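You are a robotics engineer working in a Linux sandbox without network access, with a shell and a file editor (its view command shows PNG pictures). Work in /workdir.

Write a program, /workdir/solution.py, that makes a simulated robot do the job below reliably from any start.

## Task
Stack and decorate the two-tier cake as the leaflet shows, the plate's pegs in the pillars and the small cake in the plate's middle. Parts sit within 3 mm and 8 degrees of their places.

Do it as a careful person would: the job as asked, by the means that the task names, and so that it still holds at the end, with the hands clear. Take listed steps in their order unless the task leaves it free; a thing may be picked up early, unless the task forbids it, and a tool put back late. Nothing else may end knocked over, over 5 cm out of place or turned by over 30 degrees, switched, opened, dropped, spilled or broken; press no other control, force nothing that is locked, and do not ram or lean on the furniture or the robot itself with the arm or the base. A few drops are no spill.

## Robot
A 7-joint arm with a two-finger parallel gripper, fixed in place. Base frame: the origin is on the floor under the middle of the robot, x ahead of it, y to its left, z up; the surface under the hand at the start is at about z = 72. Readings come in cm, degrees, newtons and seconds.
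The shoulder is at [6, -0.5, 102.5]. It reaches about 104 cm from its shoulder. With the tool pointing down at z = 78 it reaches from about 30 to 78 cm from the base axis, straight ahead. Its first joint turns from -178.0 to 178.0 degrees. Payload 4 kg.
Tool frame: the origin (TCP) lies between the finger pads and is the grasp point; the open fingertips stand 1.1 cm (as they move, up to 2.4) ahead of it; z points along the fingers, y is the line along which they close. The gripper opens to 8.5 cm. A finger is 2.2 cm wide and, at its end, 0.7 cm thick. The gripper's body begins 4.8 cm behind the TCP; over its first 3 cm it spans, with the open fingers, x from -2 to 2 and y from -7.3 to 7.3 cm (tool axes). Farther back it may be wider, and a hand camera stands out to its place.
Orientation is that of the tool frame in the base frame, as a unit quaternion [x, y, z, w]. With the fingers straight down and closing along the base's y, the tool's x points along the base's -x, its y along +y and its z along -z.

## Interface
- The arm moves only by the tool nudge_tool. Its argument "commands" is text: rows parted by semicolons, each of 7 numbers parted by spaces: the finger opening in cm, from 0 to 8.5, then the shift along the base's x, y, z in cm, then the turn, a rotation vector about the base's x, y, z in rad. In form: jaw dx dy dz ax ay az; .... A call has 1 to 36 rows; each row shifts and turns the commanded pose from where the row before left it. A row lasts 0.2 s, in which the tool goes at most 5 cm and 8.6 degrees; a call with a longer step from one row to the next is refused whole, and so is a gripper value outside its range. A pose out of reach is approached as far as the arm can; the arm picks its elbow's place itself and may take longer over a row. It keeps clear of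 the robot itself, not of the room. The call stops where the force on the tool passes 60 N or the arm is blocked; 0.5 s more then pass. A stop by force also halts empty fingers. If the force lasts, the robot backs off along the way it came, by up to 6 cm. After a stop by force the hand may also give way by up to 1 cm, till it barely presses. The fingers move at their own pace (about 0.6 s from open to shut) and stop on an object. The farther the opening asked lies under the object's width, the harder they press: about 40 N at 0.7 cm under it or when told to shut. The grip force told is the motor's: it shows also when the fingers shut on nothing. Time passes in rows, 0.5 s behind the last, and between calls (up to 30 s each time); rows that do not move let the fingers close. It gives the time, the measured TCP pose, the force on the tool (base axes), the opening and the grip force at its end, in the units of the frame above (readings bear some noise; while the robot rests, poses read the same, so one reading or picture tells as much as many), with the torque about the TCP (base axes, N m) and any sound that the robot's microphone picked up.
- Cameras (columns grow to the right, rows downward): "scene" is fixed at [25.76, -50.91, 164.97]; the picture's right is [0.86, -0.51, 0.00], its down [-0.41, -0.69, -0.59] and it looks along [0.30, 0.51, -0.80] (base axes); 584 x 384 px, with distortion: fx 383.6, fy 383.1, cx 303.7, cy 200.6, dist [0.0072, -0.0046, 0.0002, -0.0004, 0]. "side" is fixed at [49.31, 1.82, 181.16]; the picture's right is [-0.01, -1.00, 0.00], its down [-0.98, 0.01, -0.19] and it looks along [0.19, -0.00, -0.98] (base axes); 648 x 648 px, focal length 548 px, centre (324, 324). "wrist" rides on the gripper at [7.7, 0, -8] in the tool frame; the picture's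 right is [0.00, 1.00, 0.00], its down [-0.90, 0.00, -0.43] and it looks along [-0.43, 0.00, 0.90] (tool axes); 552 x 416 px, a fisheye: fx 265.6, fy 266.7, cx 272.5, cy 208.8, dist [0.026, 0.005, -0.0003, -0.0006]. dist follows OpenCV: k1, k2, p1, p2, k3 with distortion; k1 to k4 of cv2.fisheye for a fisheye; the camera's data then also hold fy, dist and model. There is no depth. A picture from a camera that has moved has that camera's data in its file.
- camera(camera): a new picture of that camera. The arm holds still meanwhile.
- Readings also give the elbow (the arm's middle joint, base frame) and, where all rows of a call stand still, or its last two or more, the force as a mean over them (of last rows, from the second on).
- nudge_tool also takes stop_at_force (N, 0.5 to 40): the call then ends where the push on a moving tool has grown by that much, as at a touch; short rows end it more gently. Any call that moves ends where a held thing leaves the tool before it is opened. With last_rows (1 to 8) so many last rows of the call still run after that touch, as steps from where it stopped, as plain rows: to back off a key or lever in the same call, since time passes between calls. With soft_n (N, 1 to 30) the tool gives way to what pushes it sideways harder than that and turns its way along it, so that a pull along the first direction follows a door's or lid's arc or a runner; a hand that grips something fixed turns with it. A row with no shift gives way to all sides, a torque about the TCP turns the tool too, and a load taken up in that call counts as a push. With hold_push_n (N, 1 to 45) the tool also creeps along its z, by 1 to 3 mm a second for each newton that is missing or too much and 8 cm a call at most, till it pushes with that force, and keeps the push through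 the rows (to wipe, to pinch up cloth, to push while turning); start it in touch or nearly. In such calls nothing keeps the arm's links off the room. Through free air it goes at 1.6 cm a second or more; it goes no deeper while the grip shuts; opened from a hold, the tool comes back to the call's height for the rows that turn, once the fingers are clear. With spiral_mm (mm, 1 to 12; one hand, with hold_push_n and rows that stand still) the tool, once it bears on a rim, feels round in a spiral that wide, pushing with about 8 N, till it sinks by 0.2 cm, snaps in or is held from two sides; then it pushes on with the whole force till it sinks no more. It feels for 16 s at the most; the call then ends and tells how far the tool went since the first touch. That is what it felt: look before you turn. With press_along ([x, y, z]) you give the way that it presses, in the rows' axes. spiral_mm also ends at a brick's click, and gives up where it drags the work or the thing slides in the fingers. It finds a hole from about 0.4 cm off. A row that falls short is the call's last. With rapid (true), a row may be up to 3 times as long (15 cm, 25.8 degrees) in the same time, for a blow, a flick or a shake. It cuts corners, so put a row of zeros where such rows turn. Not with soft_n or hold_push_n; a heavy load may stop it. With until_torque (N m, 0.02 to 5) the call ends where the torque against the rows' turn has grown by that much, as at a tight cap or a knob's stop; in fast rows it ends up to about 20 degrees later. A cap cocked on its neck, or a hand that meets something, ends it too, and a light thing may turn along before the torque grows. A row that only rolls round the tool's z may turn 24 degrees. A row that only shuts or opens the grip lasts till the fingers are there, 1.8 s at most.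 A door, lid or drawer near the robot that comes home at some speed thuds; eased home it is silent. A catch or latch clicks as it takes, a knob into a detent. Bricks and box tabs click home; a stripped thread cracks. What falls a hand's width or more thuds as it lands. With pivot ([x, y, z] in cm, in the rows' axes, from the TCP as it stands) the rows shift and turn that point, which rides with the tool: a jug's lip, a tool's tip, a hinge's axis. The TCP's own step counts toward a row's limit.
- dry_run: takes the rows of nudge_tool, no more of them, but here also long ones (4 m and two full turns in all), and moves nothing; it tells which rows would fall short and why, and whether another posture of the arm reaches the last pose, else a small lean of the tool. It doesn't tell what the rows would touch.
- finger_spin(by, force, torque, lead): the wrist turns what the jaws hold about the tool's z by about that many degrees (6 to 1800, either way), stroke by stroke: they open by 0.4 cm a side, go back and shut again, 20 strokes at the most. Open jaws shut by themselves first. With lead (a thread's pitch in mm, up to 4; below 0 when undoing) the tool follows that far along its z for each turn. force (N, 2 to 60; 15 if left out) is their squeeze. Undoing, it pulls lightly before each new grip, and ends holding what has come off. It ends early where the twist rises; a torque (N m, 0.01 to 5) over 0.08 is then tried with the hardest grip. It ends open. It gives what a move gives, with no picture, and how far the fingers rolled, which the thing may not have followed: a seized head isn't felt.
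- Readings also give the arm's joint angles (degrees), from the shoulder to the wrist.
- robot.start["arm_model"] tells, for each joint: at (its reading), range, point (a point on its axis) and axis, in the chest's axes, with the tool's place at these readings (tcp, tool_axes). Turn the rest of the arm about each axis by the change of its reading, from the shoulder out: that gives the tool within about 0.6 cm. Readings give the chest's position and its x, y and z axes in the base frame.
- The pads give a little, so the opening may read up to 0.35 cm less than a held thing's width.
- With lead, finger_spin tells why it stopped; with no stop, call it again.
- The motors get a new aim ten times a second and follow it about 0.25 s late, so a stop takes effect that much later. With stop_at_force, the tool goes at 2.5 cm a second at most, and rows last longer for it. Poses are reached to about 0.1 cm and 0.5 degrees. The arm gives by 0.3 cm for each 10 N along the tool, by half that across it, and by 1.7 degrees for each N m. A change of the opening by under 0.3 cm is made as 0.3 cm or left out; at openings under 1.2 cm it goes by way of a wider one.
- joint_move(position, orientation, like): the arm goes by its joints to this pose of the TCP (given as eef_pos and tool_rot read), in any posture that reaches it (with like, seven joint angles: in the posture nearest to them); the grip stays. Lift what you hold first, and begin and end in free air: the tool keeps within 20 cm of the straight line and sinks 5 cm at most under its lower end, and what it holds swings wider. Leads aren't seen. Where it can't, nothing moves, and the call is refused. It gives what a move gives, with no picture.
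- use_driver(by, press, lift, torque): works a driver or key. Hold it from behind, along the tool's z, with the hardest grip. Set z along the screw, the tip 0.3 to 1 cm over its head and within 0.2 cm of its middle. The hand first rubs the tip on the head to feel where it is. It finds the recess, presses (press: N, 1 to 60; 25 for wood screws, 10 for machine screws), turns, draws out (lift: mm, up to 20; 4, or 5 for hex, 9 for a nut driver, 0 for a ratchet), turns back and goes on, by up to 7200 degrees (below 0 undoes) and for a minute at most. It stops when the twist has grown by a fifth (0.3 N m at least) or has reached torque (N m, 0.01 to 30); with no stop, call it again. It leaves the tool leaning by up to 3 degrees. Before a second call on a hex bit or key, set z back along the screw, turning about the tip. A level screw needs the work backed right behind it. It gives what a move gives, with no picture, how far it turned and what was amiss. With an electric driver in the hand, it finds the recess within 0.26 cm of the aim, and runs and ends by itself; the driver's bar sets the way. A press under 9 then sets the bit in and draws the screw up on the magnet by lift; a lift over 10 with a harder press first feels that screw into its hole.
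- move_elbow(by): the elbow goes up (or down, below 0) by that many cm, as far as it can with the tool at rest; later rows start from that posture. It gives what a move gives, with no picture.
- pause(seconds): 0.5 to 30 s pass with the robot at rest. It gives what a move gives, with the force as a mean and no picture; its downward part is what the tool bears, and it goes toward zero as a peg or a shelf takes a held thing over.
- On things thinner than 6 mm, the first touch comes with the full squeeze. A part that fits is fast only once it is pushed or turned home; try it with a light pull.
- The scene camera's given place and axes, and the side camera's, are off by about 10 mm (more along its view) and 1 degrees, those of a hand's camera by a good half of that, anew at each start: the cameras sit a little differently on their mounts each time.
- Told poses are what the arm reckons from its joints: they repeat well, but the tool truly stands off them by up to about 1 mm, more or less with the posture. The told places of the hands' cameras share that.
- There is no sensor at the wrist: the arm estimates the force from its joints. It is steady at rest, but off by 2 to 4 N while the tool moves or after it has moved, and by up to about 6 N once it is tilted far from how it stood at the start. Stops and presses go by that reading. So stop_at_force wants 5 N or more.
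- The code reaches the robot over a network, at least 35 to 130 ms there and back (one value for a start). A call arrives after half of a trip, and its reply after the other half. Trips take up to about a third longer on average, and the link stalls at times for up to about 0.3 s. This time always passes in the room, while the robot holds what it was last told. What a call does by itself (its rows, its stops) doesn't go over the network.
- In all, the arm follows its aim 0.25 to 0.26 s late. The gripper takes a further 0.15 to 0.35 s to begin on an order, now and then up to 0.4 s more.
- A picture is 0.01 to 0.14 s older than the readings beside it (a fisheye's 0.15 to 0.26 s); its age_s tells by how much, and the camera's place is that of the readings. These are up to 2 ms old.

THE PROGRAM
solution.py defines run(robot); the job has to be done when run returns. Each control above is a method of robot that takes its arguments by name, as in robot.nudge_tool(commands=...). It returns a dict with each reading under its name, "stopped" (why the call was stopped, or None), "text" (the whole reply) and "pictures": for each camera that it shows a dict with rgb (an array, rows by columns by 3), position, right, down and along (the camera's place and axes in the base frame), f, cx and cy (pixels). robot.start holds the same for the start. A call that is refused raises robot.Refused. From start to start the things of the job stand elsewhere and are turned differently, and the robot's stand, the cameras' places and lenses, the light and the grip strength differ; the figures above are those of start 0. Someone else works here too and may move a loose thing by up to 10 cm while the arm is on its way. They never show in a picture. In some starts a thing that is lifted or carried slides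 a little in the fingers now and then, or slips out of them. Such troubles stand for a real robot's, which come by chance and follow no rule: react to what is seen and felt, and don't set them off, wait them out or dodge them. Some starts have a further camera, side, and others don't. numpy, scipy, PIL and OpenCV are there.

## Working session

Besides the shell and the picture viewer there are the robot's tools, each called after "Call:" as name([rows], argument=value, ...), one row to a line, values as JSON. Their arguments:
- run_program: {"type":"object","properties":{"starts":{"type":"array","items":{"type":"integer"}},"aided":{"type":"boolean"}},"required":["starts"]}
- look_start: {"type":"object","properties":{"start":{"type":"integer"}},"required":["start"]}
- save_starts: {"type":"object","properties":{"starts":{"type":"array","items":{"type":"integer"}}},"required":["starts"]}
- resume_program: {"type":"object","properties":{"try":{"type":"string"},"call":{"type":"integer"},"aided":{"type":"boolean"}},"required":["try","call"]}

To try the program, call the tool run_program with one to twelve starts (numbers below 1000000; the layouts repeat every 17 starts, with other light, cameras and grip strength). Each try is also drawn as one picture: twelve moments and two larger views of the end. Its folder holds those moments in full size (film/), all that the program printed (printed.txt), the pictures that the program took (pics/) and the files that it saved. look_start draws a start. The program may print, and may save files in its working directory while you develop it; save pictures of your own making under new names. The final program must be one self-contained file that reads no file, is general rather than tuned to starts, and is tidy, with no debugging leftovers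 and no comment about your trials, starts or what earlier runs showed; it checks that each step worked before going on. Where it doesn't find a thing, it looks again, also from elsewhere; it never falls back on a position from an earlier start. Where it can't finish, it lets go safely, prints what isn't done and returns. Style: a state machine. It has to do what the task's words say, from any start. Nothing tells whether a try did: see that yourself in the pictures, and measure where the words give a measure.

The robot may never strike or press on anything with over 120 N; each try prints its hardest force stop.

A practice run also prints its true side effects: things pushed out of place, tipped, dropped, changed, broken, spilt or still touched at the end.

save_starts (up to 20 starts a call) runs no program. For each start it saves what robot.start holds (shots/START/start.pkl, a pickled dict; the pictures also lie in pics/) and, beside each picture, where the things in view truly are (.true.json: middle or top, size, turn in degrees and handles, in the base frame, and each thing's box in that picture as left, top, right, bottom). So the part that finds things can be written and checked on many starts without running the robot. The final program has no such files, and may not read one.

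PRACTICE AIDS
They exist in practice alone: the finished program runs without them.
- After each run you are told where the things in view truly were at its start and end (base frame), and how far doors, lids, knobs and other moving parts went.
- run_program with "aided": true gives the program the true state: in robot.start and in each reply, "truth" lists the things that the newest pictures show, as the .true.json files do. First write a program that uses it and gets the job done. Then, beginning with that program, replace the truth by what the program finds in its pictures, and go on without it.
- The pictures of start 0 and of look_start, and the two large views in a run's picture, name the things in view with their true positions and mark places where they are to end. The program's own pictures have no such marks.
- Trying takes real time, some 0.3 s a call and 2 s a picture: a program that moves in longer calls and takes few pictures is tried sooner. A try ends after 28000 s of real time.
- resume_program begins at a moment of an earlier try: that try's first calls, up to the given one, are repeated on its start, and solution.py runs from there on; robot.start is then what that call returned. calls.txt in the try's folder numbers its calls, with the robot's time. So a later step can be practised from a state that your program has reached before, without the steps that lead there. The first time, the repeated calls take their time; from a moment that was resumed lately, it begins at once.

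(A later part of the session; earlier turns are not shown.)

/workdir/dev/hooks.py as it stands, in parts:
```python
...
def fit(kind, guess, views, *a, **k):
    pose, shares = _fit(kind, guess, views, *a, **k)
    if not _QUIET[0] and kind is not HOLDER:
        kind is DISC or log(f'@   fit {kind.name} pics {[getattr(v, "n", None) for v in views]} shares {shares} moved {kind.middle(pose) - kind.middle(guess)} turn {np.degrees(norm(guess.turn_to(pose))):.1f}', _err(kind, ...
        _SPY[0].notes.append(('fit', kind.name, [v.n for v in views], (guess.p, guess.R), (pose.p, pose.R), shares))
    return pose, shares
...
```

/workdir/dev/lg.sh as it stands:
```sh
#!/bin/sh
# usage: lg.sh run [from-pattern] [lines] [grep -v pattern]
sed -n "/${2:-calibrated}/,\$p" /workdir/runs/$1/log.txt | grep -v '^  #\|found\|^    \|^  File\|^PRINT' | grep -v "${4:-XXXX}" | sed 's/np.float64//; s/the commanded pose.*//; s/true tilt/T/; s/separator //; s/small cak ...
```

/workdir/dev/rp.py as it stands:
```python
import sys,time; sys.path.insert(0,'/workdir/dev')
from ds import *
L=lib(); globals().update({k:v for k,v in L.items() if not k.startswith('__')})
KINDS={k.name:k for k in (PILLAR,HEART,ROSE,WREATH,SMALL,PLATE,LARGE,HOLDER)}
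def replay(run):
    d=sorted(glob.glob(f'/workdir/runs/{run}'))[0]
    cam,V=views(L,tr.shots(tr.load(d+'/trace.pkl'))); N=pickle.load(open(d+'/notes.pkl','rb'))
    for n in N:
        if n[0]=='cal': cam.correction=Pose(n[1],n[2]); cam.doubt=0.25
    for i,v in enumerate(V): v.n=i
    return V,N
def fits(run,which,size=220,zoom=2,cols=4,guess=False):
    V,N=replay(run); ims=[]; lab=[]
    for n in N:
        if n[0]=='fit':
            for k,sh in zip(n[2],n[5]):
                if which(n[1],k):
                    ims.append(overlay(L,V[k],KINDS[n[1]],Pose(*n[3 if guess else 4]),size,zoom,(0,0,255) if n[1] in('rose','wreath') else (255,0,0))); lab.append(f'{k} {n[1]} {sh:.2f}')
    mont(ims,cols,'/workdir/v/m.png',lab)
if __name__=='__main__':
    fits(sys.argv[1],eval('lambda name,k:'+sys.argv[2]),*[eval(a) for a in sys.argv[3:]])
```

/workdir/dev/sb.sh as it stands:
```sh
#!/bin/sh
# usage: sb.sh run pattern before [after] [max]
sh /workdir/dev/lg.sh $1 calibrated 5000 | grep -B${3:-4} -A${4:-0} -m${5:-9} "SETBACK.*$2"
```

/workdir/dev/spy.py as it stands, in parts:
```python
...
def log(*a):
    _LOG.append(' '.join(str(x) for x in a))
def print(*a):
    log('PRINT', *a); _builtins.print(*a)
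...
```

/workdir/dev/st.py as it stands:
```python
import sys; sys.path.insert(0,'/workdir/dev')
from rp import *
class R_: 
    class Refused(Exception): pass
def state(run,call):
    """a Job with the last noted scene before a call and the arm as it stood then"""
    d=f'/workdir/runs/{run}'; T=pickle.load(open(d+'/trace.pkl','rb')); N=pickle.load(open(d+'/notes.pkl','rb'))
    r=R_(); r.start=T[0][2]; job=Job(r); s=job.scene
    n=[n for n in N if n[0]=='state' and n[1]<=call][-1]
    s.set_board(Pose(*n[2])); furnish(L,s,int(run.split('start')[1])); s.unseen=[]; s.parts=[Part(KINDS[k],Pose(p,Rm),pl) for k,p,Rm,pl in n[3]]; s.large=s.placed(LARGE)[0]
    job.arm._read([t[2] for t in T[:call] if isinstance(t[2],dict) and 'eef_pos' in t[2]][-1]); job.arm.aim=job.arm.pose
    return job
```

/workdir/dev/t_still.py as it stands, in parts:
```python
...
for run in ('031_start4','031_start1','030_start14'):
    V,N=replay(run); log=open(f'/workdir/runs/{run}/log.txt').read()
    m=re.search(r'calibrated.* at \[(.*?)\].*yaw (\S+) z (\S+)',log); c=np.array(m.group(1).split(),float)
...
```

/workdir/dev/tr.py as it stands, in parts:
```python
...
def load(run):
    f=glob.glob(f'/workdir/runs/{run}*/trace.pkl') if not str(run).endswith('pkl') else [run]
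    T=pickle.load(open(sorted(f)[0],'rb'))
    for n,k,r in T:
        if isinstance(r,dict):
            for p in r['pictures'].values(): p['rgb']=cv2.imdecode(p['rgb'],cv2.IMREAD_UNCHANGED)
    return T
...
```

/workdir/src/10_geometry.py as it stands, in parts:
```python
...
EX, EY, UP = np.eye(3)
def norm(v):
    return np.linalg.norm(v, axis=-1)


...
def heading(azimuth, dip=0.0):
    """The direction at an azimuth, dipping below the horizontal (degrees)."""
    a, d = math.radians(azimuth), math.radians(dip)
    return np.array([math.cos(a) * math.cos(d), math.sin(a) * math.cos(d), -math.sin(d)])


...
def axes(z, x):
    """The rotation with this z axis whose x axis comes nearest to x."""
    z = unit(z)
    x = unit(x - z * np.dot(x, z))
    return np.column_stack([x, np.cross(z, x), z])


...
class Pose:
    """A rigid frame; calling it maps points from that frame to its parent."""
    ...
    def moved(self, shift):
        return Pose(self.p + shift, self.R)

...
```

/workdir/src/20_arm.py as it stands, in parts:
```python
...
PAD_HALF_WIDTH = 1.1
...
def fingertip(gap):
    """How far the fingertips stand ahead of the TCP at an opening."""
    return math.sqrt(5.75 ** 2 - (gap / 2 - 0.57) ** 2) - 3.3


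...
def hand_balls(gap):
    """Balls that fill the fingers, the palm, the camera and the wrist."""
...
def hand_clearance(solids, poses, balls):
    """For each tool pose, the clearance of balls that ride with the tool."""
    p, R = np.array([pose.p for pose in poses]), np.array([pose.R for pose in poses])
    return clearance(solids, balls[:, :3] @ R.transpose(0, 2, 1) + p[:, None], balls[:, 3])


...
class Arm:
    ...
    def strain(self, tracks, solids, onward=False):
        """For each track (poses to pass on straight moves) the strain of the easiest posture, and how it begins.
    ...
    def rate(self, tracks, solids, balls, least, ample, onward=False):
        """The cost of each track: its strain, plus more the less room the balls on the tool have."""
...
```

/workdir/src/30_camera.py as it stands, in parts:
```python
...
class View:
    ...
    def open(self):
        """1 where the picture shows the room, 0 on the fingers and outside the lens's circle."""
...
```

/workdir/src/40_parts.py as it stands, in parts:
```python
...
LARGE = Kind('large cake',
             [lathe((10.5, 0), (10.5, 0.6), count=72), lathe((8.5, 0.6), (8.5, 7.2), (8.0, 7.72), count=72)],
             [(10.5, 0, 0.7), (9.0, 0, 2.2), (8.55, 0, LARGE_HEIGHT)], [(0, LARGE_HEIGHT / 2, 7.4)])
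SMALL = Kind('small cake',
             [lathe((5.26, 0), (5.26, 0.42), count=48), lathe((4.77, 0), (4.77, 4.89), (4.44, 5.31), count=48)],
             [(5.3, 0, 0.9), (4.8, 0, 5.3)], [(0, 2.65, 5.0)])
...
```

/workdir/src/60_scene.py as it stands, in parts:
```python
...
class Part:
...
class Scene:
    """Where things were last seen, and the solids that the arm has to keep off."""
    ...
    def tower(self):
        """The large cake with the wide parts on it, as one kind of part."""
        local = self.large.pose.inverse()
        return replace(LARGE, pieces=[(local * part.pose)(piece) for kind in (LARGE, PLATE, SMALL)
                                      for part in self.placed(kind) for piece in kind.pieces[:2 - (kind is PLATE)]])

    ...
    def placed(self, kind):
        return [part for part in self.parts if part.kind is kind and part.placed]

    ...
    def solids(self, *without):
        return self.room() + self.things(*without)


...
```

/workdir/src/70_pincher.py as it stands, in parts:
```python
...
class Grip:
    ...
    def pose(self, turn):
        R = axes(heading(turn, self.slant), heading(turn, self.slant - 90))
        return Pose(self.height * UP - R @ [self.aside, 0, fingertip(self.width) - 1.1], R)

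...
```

View /workdir/v/m.png

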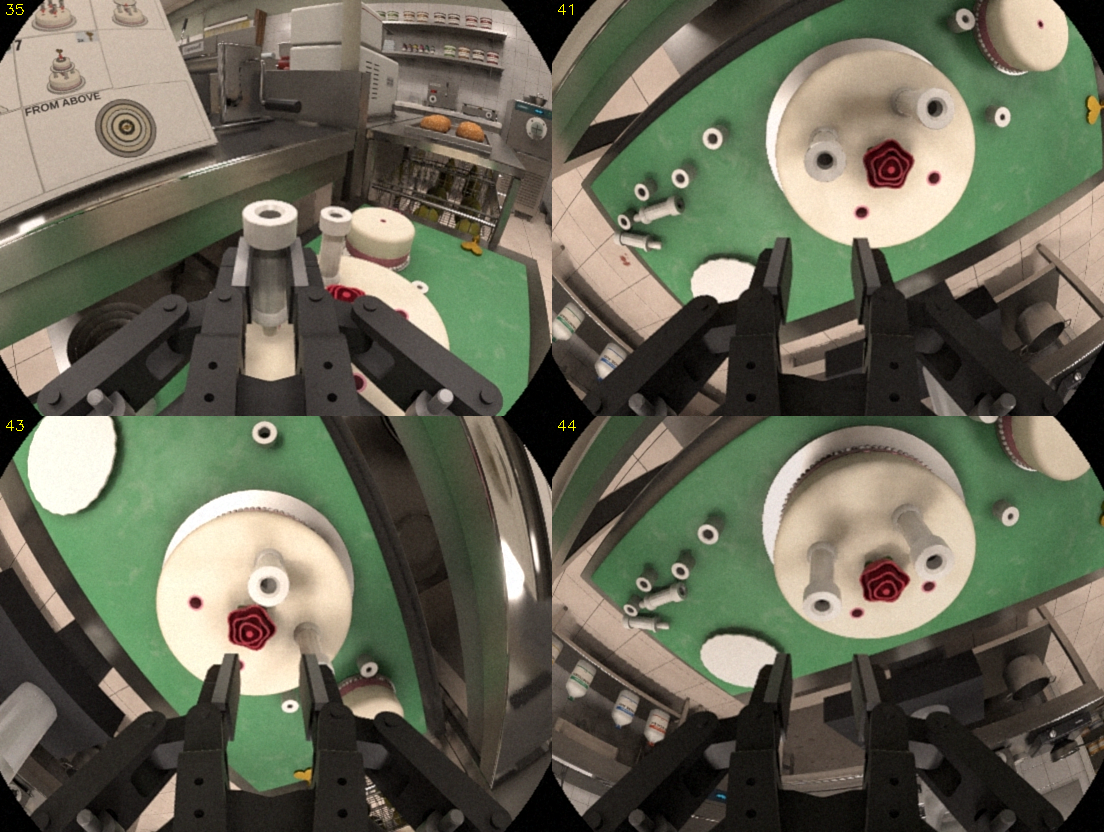

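```bash
cd /workdir && sh dev/sb.sh 042_start55 "no clear way" 5 3 3 | cut -c1-150; echo ------; sh dev/sb.sh 042_start53 "arm stopped" 6 12 1 | cut -c1-150; echo -----; sh dev/sb.sh 042_start53 "missed the wreath" 5 32 1| grep -v "plan\|dots" | cut -c1-150
```

```text
== choose at 614
== centre small [65.08 2.26 89.85] call 616 pic 94
fit plate pics [94] shares [1.] moved [0.01 0.01 -0.01] turn 0.0 at [64.92 2.23 86.44] tilt 0 err [0.02 -0.07 0.04] T 0 yaw 95.0
top tier miss [-0.18 -0.04] at [65.1 2.27 89.85] tilt 0 err [-0. -0.03 0.05] T 0 yaw 57.0 []
push to [64.87 2.22 87.2] -169
SETBACK there is no clear way to a pose
== recover small [65.1 2.27 89.85] call 622 pic 95
== survey small [65.1 2.27 89.85] call 622 pic 95
fit large cake pics [97, 98, 95, 99] shares [0.98 0.95 0.62 0.58] moved [0.1 0.08 0.15] turn 0.3 at [65.03 2.26 77.] tilt 0 err [0.03 -0.04 0.2] T 0 y
== choose at 644
== centre small [65.1 2.27 89.85] call 646 pic 101
fit plate pics [101] shares [1.] moved [-0.01 0.01 0.] turn 0.0 at [64.91 2.24 86.46] tilt 0 err [0.01 -0.06 0.06] T 0 yaw 95.0
top tier miss [-0.15 -0.03] at [65.06 2.28 89.85] tilt 0 err [-0.04 -0.02 0.05] T 0 yaw 57.0 []
push to [64.86 2.23 87.2] -168
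SETBACK there is no clear way to a pose
== recover small [65.06 2.28 89.85] call 652 pic 102
== survey small [65.06 2.28 89.85] call 652 pic 102
fit large cake pics [104, 105, 106, 107] shares [0.94 0.96 0.6 0.47] moved [0.09 0.11 0.12] turn 0.2 at [65.01 2.31 76.97] tilt 0 err [0.01 0.01 0.17]
== choose at 677
== centre small [65.06 2.28 89.85] call 679 pic 108
fit plate pics [108] shares [1.] moved [-0.01 0. -0.01] turn 0.0 at [64.9 2.25 86.44] tilt 0 err [-0. -0.05 0.04] T 0 yaw 95.0
top tier miss [-0.15 -0.04] at [65.05 2.29 89.85] tilt 0 err [-0.05 -0.01 0.05] T 0 yaw 57.0 []
push to [64.85 2.24 87.2] -166
SETBACK there is no clear way to a pose
== recover small [65.05 2.29 89.85] call 685 pic 109
== survey small [65.05 2.29 89.85] call 685 pic 109
fit large cake pics [112, 111, 109, 113] shares [0.85 0.61 0.67 0.46] moved [0.07 0.04 -0.02] turn 0.3 at [64.98 2.24 76.83] tilt 0 err [-0.02 -0.06 0
------
SETBACK the pillar does not go in
== recover pillar [48.83 14.31 74.15] call 210 pic 35
== measure pillar [48.83 14.31 74.15] call 212 pic 35
fit pillar pics [35] shares [0.98] moved [0. -0. -0.] turn 0.0 at [37.28 -15.35 85.01] tilt 59 err [-0.02 0.05 0.11] T 59 yaw 151.0
hold pillar [-0.48 0.01 2.45] z [0.98 0.01 -0.19] x [0.08 -0.94 0.33] at [37.28 -15.35 85.01] tilt 59 err [-0.02 0.05 0.11] T 59 yaw 151.0 my yaw 139.
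== put pillar [48.83 14.31 74.15] call 222 pic 36
SETBACK the arm stopped on its way (the held thing left the tool; 
== recover pillar [48.83 14.31 74.15] call 228 pic 36
== survey pillar [48.83 14.31 74.15] call 229 pic 36
fit large cake pics [38, 41, 40, 37] shares [1. 0.62 0.66 0.51] moved [0.01 0.15 0.09] turn 0.0 at [45.38 1.3 77.01] tilt 0 err [-0.02 0.1 0.21] T 0 y
== choose at 253
plan pillar [66.06 3.09 73.73] True (4.8, 12, 2.56, (2.88))
plan pillar [51.01 18.3 74.33] True (5.5, 0, 3.26, (1.06))
plan pillar [55.22 14.49 74.26] True (7.4, 0, 3.8, (3.71))
== take pillar [51.01 18.3 74.33] call 256 pic 42
fit pillar pics [42, 43] shares [0.89 0.97] moved [-0.02 -0. -0.11] turn 0.2 at [50.99 18.3 74.22] tilt 91 err [-0.01 0.1 0.12] T 91 yaw -60.0
fit pillar pics [42, 43] shares [0.91 0.76] moved [0.04 -0.15 -0.09] turn 0.3 at [55.26 14.34 74.16] tilt 90 err [0.06 -0.06 0.06] T 91 yaw -158.0
plan pillar [50.99 18.27 74.15] True (5.5, 0, 3.26, (1.07))
fit pillar pics [42, 43, 44] shares [0.9 0.97 0.96] moved [0.01 0.03 0.08] turn 0.2 at [51. 18.3 74.23] tilt 91 err [-0. 0.1 0.13] T 91 yaw -60.0
-----
fit wreath pics [106, 107] shares [0.99 0.99] moved [0. -0. 0.03] turn 0.5 at [57.73 -26.04 73.63] tilt 0 err [0.03 0.06 0.03] T 0 yaw 110.0
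fit wreath pics [106, 107, 108] shares [0.99 0.99 1.] moved [0. -0. 0.02] turn 0.2 at [57.74 -26.03 73.62] tilt 0 err [0.04 0.07 0.02] T 0 yaw 110.0
creep left 0.12 (-8,-5,3) (2,8,-2) (0,-8,9) [0.4 0.2 0.2] None
pinch False 4.71 0.2 [57.72 -26.1 75.38] [0.5 0.2 0.3] 109
SETBACK the fingers missed the wreath
== recover wreath [57.74 -26.03 73.6] call 746 pic 110
== survey wreath [57.74 -26.03 73.6] call 747 pic 110
fit large cake pics [112, 113, 115, 114] shares [0.97 0.69 0.54 0.49] moved [-0.11 0.02 -0.03] turn 0.2 at [45.45 1.68 76.89] tilt 0 err [0.05 0.18 0.
== choose at 769
== take wreath [54.35 -20.55 73.65] call 775 pic 116
fit wreath pics [116, 117] shares [0.99 1.] moved [-0.02 -0.04 -0.03] turn 0.3 at [54.33 -20.59 73.62] tilt 0 err [0.03 0.01 0.02] T 0 yaw 111.0
fit heart pics [116, 117] shares [0.63 0.87] moved [0. -0.06 -0.] turn 1.9 at [51.41 -12.45 73.8] tilt 98 err [0.01 0.05 0.1] T 96 yaw 56.0
fit wreath pics [116, 117, 118] shares [0.99 1. 1.] moved [0. 0.01 0.03] turn 0.3 at [54.33 -20.58 73.63] tilt 0 err [0.03 0.02 0.03] T 0 yaw 111.0
creep left 0.11 (3,2,-5) (-3,-2,3) (6,7,6) [0.7 -0.2 0.2] None
pinch True 5.57 15.2 [54.38 -20.52 75.36] [0.7 -0.3 0.1] True
hold wreath [-0.04 0.08 1.76] z [0. 0. -1.] x [0.95 -0.31 0.] at [54.32 -20.59 73.6] tilt 0 err [0.02 0.01 0.] T 0 yaw 111.0 my yaw 3.4
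== measure wreath [54.32 -20.59 73.6] call 796 pic 119
fit wreath pics [119] shares [0.98] moved [0. 0. -0.] turn 0.0 at [52.69 -23.45 80.07] tilt 0 err [0.09 0.05 0.07] T 0 yaw 112.0
hold wreath [-0.01 -0. 1.71] z [-0. -0. -1.] x [0.95 -0.31 -0.] at [52.69 -23.45 80.07] tilt 0 err [0.09 0.05 0.07] T 0 yaw 112.0 my yaw 3.6
== put wreath [54.32 -20.59 73.6] call 800 pic 120
drift 1.0
creep left 0.09 (3,3,5) (3,4,5) (2,-5,-7) [0.9 1.2 0.6] None
drift inf
in hand at [45.48 1.51 93.24] tilt 0 err [0.08 0.01 0.04] T 1 yaw 142.0 seat [45.44 1.56 92.58]
SETBACK the wreath does not go in
== recover wreath [54.32 -20.59 73.6] call 812 pic 122
== measure wreath [54.32 -20.59 73.6] call 814 pic 122
fit wreath pics [122] shares [1.] moved [0. 0. -0.] turn 0.0 at [44.15 18.95 80.] tilt 1 err [0.05 0.05 0.] T 1 yaw 146.0
hold wreath [-0.02 -0.02 1.74] z [-0. 0. -1.] x [0.91 -0.42 -0.] at [44.15 18.95 80.] tilt 1 err [0.05 0.05 0.] T 1 yaw 146.0 my yaw 38.0
== put wreath [54.32 -20.59 73.6] call 820 pic 123
drift 3.2
SETBACK the wreath has slid in the fingers
== recover wreath [54.32 -20.59 73.6] call 826 pic 124
== measure wreath [54.32 -20.59 73.6] call 828 pic 124
fit wreath pics [124] shares [0.98] moved [0. 0. -0.] turn 0.0 at [51.87 20.16 84.43] tilt 1 err [0.07 0.06 0.13] T 0 yaw 126.0
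hold wreath [0.01 -0.02 2.31] z [-0.01 0. -1.] x [0.89 -0.45 -0.01] at [51.87 20.16 84.43] tilt 1 err [0.07 0.06 0.13] T 0 yaw 126.0 my yaw 18.1
```

```bash
cd /workdir && python3 - <<'E'
import glob,pickle,numpy as np
for d in sorted(glob.glob('runs/03[4-9]_*')+glob.glob('runs/04*')):
    try: T=pickle.load(open(d+'/trace.pkl','rb'))
    except Exception: continue
    last={};ev=[]
    for i,t in enumerate(T):
        r=t[2]
        if not isinstance(r,dict) or not r.get('truth'): continue
        for o in r['truth']:
            if o['name'] in('large iced cake','green prep board'):
                c=np.array(o['centre'])
                if o['name'] in last and np.linalg.norm(c-last[o['name']])>0.9: ev.append((i,o['name'][:5],(c-last[o['name']]).round(1).tolist()))
                last[o['name']]=c
    if ev: print(d,ev[:4])
E
```

```text
runs/042_start59 [(527, 'large', [0.3, -1.1, 0.0])]
```

```bash
cd /workdir && cat > /tmp/t1.py <<'E'
import sys; sys.path.insert(0,'/workdir/dev')
from st import *
job=state('042_start55',620); s=job.scene; arm=job.arm; F=job.handlers[SMALL]
cake=s.placed(SMALL)[0]; print(cake.pose.p, s.board.p)
for az in (-169,-135,-90,0):
  way=heading(az); goal=cake.pose.p+0.2*way; back=1.2*way
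  tip = goal + 2.2 * UP - (F.PUSH_REACH - PAD_HALF_WIDTH) * way
  print('az',az,'tip',tip)
  for dip in (70,85,95,105,115):
    tools=[Pose(tip - R @ [side * PAD_HALF_WIDTH, 0, fingertip(F.PUSH_GAP)], R) for side in (1,-1) for R in [axes(heading(az, dip), side * way)]]
    tracks = [[tool.moved(5 * UP - 2 * way - back), tool.moved(-back), tool] for tool in tools]
    print(dip, arm.rate(tracks, s.solids(cake), hand_balls(F.PUSH_GAP), 0.5, 1.5), arm.strain(tracks,s.solids(cake))[0], [hand_clearance(s.solids(cake),t,hand_balls(3)).min().round(2) for t in tracks])
E
python3 /tmp/t1.py; sh dev/sb.sh 042_start53 "pillar does not go in" 9 0 1 | grep -v "plan" | cut -c1-150;  sh dev/sb.sh 042_start51 "pillar does not go in" 9 3 1 | grep -v "plan"| cut -c1-150; sh dev/sb.sh 042_start57 "pillar does not go in" 9 3 1| grep -v "plan" | cut -c1-150
```

```text
[65.08  2.26 87.2 ] [62.43  1.93 73.  ]
az -169 tip [69.25  3.07 89.4 ]
70 [inf inf] [inf inf] [np.float64(1.45), np.float64(0.72)]
85 [inf inf] [inf inf] [np.float64(2.01), np.float64(2.01)]
95 [0.99 0.04] [0.99 0.04] [np.float64(2.2), np.float64(2.2)]
105 [0.77 0.02] [0.77 0.02] [np.float64(2.2), np.float64(2.2)]
115 [0.54 0.02] [0.54 0.02] [np.float64(2.2), np.float64(2.2)]
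az -135 tip [68.08  5.26 89.4 ]
70 [inf inf] [inf inf] [np.float64(1.45), np.float64(1.45)]
85 [0.27 0.07] [0.27 0.07] [np.float64(2.01), np.float64(2.01)]
95 [0.22 0.05] [0.22 0.05] [np.float64(2.2), np.float64(2.2)]
105 [0.18 0.05] [0.18 0.05] [np.float64(2.2), np.float64(2.2)]
115 [0.17 0.08] [0.17 0.08] [np.float64(2.2), np.float64(2.2)]
az -90 tip [65.08  6.51 89.4 ]
70 [0.16 0.1 ] [0.16 0.09] [np.float64(1.45), np.float64(1.45)]
85 [0.13 0.09] [0.13 0.09] [np.float64(2.01), np.float64(2.01)]
95 [0.11 0.1 ] [0.11 0.1 ] [np.float64(2.2), np.float64(2.2)]
105 [0.11 0.12] [0.11 0.12] [np.float64(2.2), np.float64(2.2)]
115 [0.11 0.15] [0.11 0.15] [np.float64(2.2), np.float64(2.2)]
az 0 tip [60.83  2.26 89.4 ]
70 [0.02 0.55] [0.01 0.55] [np.float64(1.45), np.float64(1.45)]
85 [0.01 0.83] [0.01 0.83] [np.float64(2.01), np.float64(2.01)]
95 [0.02 0.98] [0.02 0.98] [np.float64(2.2), np.float64(2.2)]
105 [0.03 1.12] [0.03 1.12] [np.float64(2.2), np.float64(2.2)]
115 [0.3  1.57] [0.3  1.57] [np.float64(2.2), np.float64(2.2)]
fit pillar pics [32] shares [1.] moved [-0. 0. 0.] turn 0.0 at [47.68 19.76 80.14] tilt 91 err [0.08 0.06 0.14] T 91 yaw 121.0
hold pillar [-0.51 -0.04 2.42] z [0.98 0. -0.2] x [0.07 -0.94 0.34] at [47.68 19.76 80.14] tilt 91 err [0.08 0.06 0.14] T 91 yaw 121.0 my yaw 121.3
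== put pillar [48.83 14.31 74.15] call 196 pic 33
dots pic 33 z 80.8 [[-0.01, -0.06], -, -]
fit large cake pics [33] shares [0.69] moved [0.03 0.06 0.01] turn 0.1 at [45.39 1.22 76.93] tilt 0 err [-0.01 0.02 0.13] T 0 yaw -89.0
drift 0.0
creep left 1.52 (0,-1,4) (3,1,-3) (-6,-5,4) (-3,-5,12) [-0.5 4.6 0.5] stopped in row 11: the force o
drift 0.0
in hand at [48.8 -2.24 84.41] tilt 0 err [-0.1 -0.14 0.01] T 1 yaw 143.0 seat [48.82 -2.19 78.78]
SETBACK the pillar does not go in
fit pillar pics [40] shares [1.] moved [0. -0. 0.] turn 0.0 at [58.86 -23.22 80.14] tilt 91 err [-0.04 -0.02 0.14] T 91 yaw -88.0
hold pillar [-0.64 0.01 1.68] z [0.98 0. -0.2] x [0. -1. -0.] at [58.86 -23.22 80.14] tilt 91 err [-0.04 -0.02 0.14] T 91 yaw -88.0 my yaw -88.7
== put pillar [57.74 -6.91 74.15] call 255 pic 41
dots pic 41 z 80.7 [-, -]
fit large cake pics [41] shares [0.65] moved [0.04 -0.06 0.05] turn 0.1 at [72.51 -3.73 76.89] tilt 0 err [0.01 -0.03 0.09] T 0 yaw -4.0
drift 0.0
creep left 1.68 (-7,0,5) (-8,-1,3) (-2,2,3) (-2,-2,28) [-3.4 0.8 -1.5] stopped in row 9: the force on
drift 0.0
in hand at [69.33 -0.01 84.52] tilt 0 err [-0.17 -0.11 0.02] T 1 yaw 94.0 seat [69.3 -0.05 78.7]
SETBACK the pillar does not go in
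== recover pillar [57.74 -6.91 74.15] call 269 pic 43
== measure pillar [57.74 -6.91 74.15] call 271 pic 43
fit pillar pics [43] shares [0.78] moved [0. -0. -0.] turn 0.0 at [59.5 6.81 80.18] tilt 1 err [-0.1 -0.09 0.08] T 1 yaw 94.0
== put pillar [59.18 14.09 74.15] call 256 pic 41
dots pic 41 z 80.7 [-, -]
fit large cake pics [41] shares [0.22] moved [0. 0.01 -0.01] turn 0.0 at [46.66 -14.4 76.87] tilt 0 err [0.06 -0.1 0.07] T 0 yaw -90.0
dots pic 42 z 80.7 [[0.01, -0.04], [-0.01, -0.03]]
fit large cake pics [42] shares [0.94] moved [-0. 0.01 0.] turn 0.0 at [46.66 -14.44 76.89] tilt 0 err [0.06 -0.14 0.09] T 0 yaw -90.0
drift 0.0
creep left 0.02 (8,-1,-2) (0,0,2) (1,2,4) (-4,6,-9) (-4,-2,8) (-2,0,0) [0.4 1.2 -0.3] None
drift inf
in hand at [43.25 -17.89 82.85] tilt 0 err [-0.05 0.01 -0.05] T 3 yaw -6.0 seat [43.28 -17.87 78.75]
SETBACK the pillar does not go in
== recover pillar [59.18 14.09 74.15] call 286 pic 45
== measure pillar [59.18 14.09 74.15] call 288 pic 45
fit pillar pics [45] shares [0.94] moved [0. 0. 0.] turn 0.0 at [58.61 -5.02 80.2] tilt 3 err [0.01 -0.02 0.] T 3 yaw -6.0
```

```bash
cd /workdir && for r in 51 52 53 54 55 56 57 58; do echo "--$r"; sh dev/lg.sh 042_start$r "== put small" 500 | grep "top tier\|push to\|== check\|== put" | tail -7 | sed 's/array(//; s/tilt 0//; s/ T 0.*yaw [-0-9.]*//' | cut -c1-110; done
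```

```text
--51
== put wreath [73.01 -36.54 73.6] call 753 pic 113
== check wreath [72.35 -3.72 93.1] call 769 pic 115
top tier miss [0.06 0.01] at [72.31 -3.73 89.85]  err [-0.09 -0.03 0.05] [[-0.03, -0.])]
== put heart [52.19 -19.81 73.75] call 812 pic 122
== put heart [52.19 -19.81 73.75] call 829 pic 124
== check heart [72.31 -3.73 94.15] call 853 pic 128
top tier miss [0.06 0.02] at [72.33 -3.72 89.85]  err [-0.07 -0.02 0.05] [[-0.03, -0.])]
--52
== check wreath [51.54 -5.27 93.14] call 626 pic 94
top tier miss [-0.04 -0.06] at [51.53 -5.22 89.89]  err [-0.07 -0.02 0.09] [[0.01, -0.04])]
== put heart [59.91 -22.97 73.75] call 667 pic 101
top tier miss [-0.04 -0.06] at [51.52 -5.25 89.89]  err [-0.08 -0.05 0.09] [[0.01, -0.05])]
== put heart [49.23 -32.13 73.75] call 735 pic 112
== check heart [51.52 -5.25 94.19] call 763 pic 116
top tier miss [-0.05 -0.07] at [51.61 -5.25 89.89]  err [0.01 -0.05 0.09] [[0.01, -0.05])]
--53
== check wreath [45.44 1.56 93.18] call 850 pic 127
top tier miss [-0.04 0.06] at [45.44 1.56 89.93]  err [0.04 0.06 0.13] [[-0.04, -0.05])]
== put heart [51.38 -12.42 73.75] call 891 pic 134
== put heart [51.38 -12.42 73.75] call 916 pic 138
top tier miss [0.08 0.05] at [45.45 1.56 89.93]  err [0.05 0.06 0.13] [[-0.06, -0.1])]
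== check heart [45.45 1.56 94.23] call 947 pic 143
top tier miss [-0.02 0.06] at [45.44 1.57 89.93]  err [0.04 0.07 0.13] [[-0.06, -0.1])]
--54
top tier miss [0.02 0.01] at [52.7 -7.44 89.86]  err [0. -0.04 0.06] []
== put wreath [63.74 -30.17 73.6] call 645 pic 99
== check wreath [52.7 -7.44 93.11] call 661 pic 101
top tier miss [0.07 0.04] at [52.66 -7.44 89.86]  err [-0.04 -0.04 0.06] [[-0. , 0.01])]
== put heart [51.22 13.49 73.75] call 702 pic 108
== check heart [52.66 -7.44 94.16] call 731 pic 112
top tier miss [0.06 0.06] at [52.67 -7.47 89.86]  err [-0.03 -0.07 0.06] [[-0. , 0.01])]
--55
push to [64.87 2.22 87.2] -172
top tier miss [-0.17 -0.03] at [65.08 2.26 89.85]  err [-0.02 -0.04 0.05] [[-0.07, 0.06])]
push to [64.86 2.22 87.2] -171
== put heart [68.89 -12.97 73.75] call 953 pic 162
== put heart [59.12 22.85 73.75] call 1017 pic 172
== check heart [65.08 2.26 94.15] call 1046 pic 176
top tier miss [-0.15 -0.05] at [65.08 2.27 89.85]  err [-0.02 -0.03 0.05] [[-0.07, 0.06])]
--56
top tier miss [0.05 0.01] at [59.52 -6. 89.91]  err [0.02 -0.1 0.11] []
== put wreath [76.44 -36.28 73.6] call 821 pic 113
== check wreath [59.52 -6. 93.16] call 837 pic 115
top tier miss [-0.08 -0.07] at [59.52 -5.97 89.91]  err [0.02 -0.07 0.11] [[0.06, 0.12])]
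== put heart [75.25 -22.93 73.75] call 880 pic 122
== check heart [59.52 -5.97 94.21] call 905 pic 126
top tier miss [-0.14 -0.05] at [59.53 -5.97 89.91]  err [0.03 -0.07 0.11] [[0.06, 0.12])]
--57
top tier miss [-0.04 0.02] at [46.71 -14.39 89.9]  err [0.01 -0.09 0.1] []
== put wreath [55.47 -32.19 73.6] call 710 pic 106
== check wreath [46.71 -14.39 93.15] call 726 pic 108
top tier miss [0.01 -0.01] at [46.68 -14.35 89.9]  err [-0.02 -0.05 0.1] [[0.03, 0.02])]
== put heart [45.14 6.79 73.75] call 767 pic 115
== check heart [46.68 -14.35 94.2] call 797 pic 119
top tier miss [-0.03 0.04] at [46.72 -14.4 89.9]  err [0.02 -0.1 0.1] [[0.03, 0.02])]
--58
top tier miss [-0.02 -0.02] at [60.04 1.5 89.84]  err [0.04 0.1 0.04] [[0.05, 0.09])]
== put heart [66.69 -14.28 73.75] call 847 pic 134
== put heart [64.38 -25.67 73.75] call 909 pic 144
== put heart [64.38 -25.67 73.75] call 935 pic 148
top tier miss [-0.01 -0.03] at [60.02 1.5 89.84]  err [0.02 0.1 0.04] [[0.06, 0.08])]
== check heart [60.02 1.5 94.14] call 970 pic 153
top tier miss [0.03 -0.07] at [59.97 1.58 89.84]  err [0.07 0.08 0.04] [[0.06, 0.08])]
```

```bash
cd /workdir && cat > /tmp/t2.py <<'E'
import sys,re; sys.path.insert(0,'/workdir/dev')
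from st import *
for run in ['042_start%d'%k for k in range(51,59)]:
    V,N=replay(run); log=open(f'runs/{run}/log.txt').read()
    out=[]
    for m in re.finditer(r'== put (sep|small|wreath|heart).*call (\d+) pic (\d+)',log):
        call,pic=int(m.group(2)),int(m.group(3))
        n=[n for n in N if n[0]=='state' and n[1]<=call][-1]
        s=Scene(); s.parts=[Part(KINDS[k],Pose(p,Rm),pl) for k,p,Rm,pl in n[3]]; s.large=s.placed(LARGE)[0]
        lee=np.array([0.1, 0.1, 0.1, 0.3, 0.3, 0.001])
        f=lambda d: fit(s.tower(),s.large.pose.moved(d),[V[pic]],lee,reaches=(4,2.5))[1][0]
        out.append('%s %d %.2f/%.2f'%(m.group(1)[:3],pic,f(0*EX),max(f(d) for d in (2*EX,-2*EX,2*EY,-2*EY))))
    print(run[-2:],' | '.join(out))
E
python3 /tmp/t2.py
```

```text
51 sep 60 0.40/0.21 | sep 70 0.57/0.09 | sma 94 0.63/0.05 | wre 111 0.82/0.17 | wre 113 0.80/0.19 | hea 122 0.85/0.31 | hea 124 0.81/0.20
52 sep 57 0.70/0.14 | sma 72 0.64/0.07 | wre 92 0.82/0.15 | hea 101 0.96/0.13 | hea 112 0.94/0.24
53 sep 76 0.51/0.12 | sma 90 0.67/0.08 | wre 120 0.85/0.23 | wre 123 0.86/0.16 | wre 125 0.86/0.21 | hea 134 0.53/0.20 | hea 138 1.00/0.10
54 sep 57 0.41/0.10 | sma 82 0.70/0.03 | wre 99 0.88/0.16 | hea 108 0.55/0.24
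55 sep 65 0.62/0.08 | sma 79 0.64/0.06 | wre 126 0.89/0.14 | hea 162 0.96/0.16 | hea 172 0.76/0.20
56 sep 61 0.35/0.17 | sep 71 0.32/0.09 | sep 73 0.39/0.16 | sma 88 0.71/0.05 | wre 113 0.72/0.17 | hea 122 0.10/0.14
57 sep 64 0.63/0.08 | sma 89 0.69/0.12 | wre 106 0.86/0.16 | hea 115 0.91/0.13
58 sep 67 0.63/0.09 | sma 82 0.67/0.09 | wre 98 0.88/0.16 | hea 134 0.81/0.11 | hea 144 0.86/0.21 | hea 148 1.00/0.04
```

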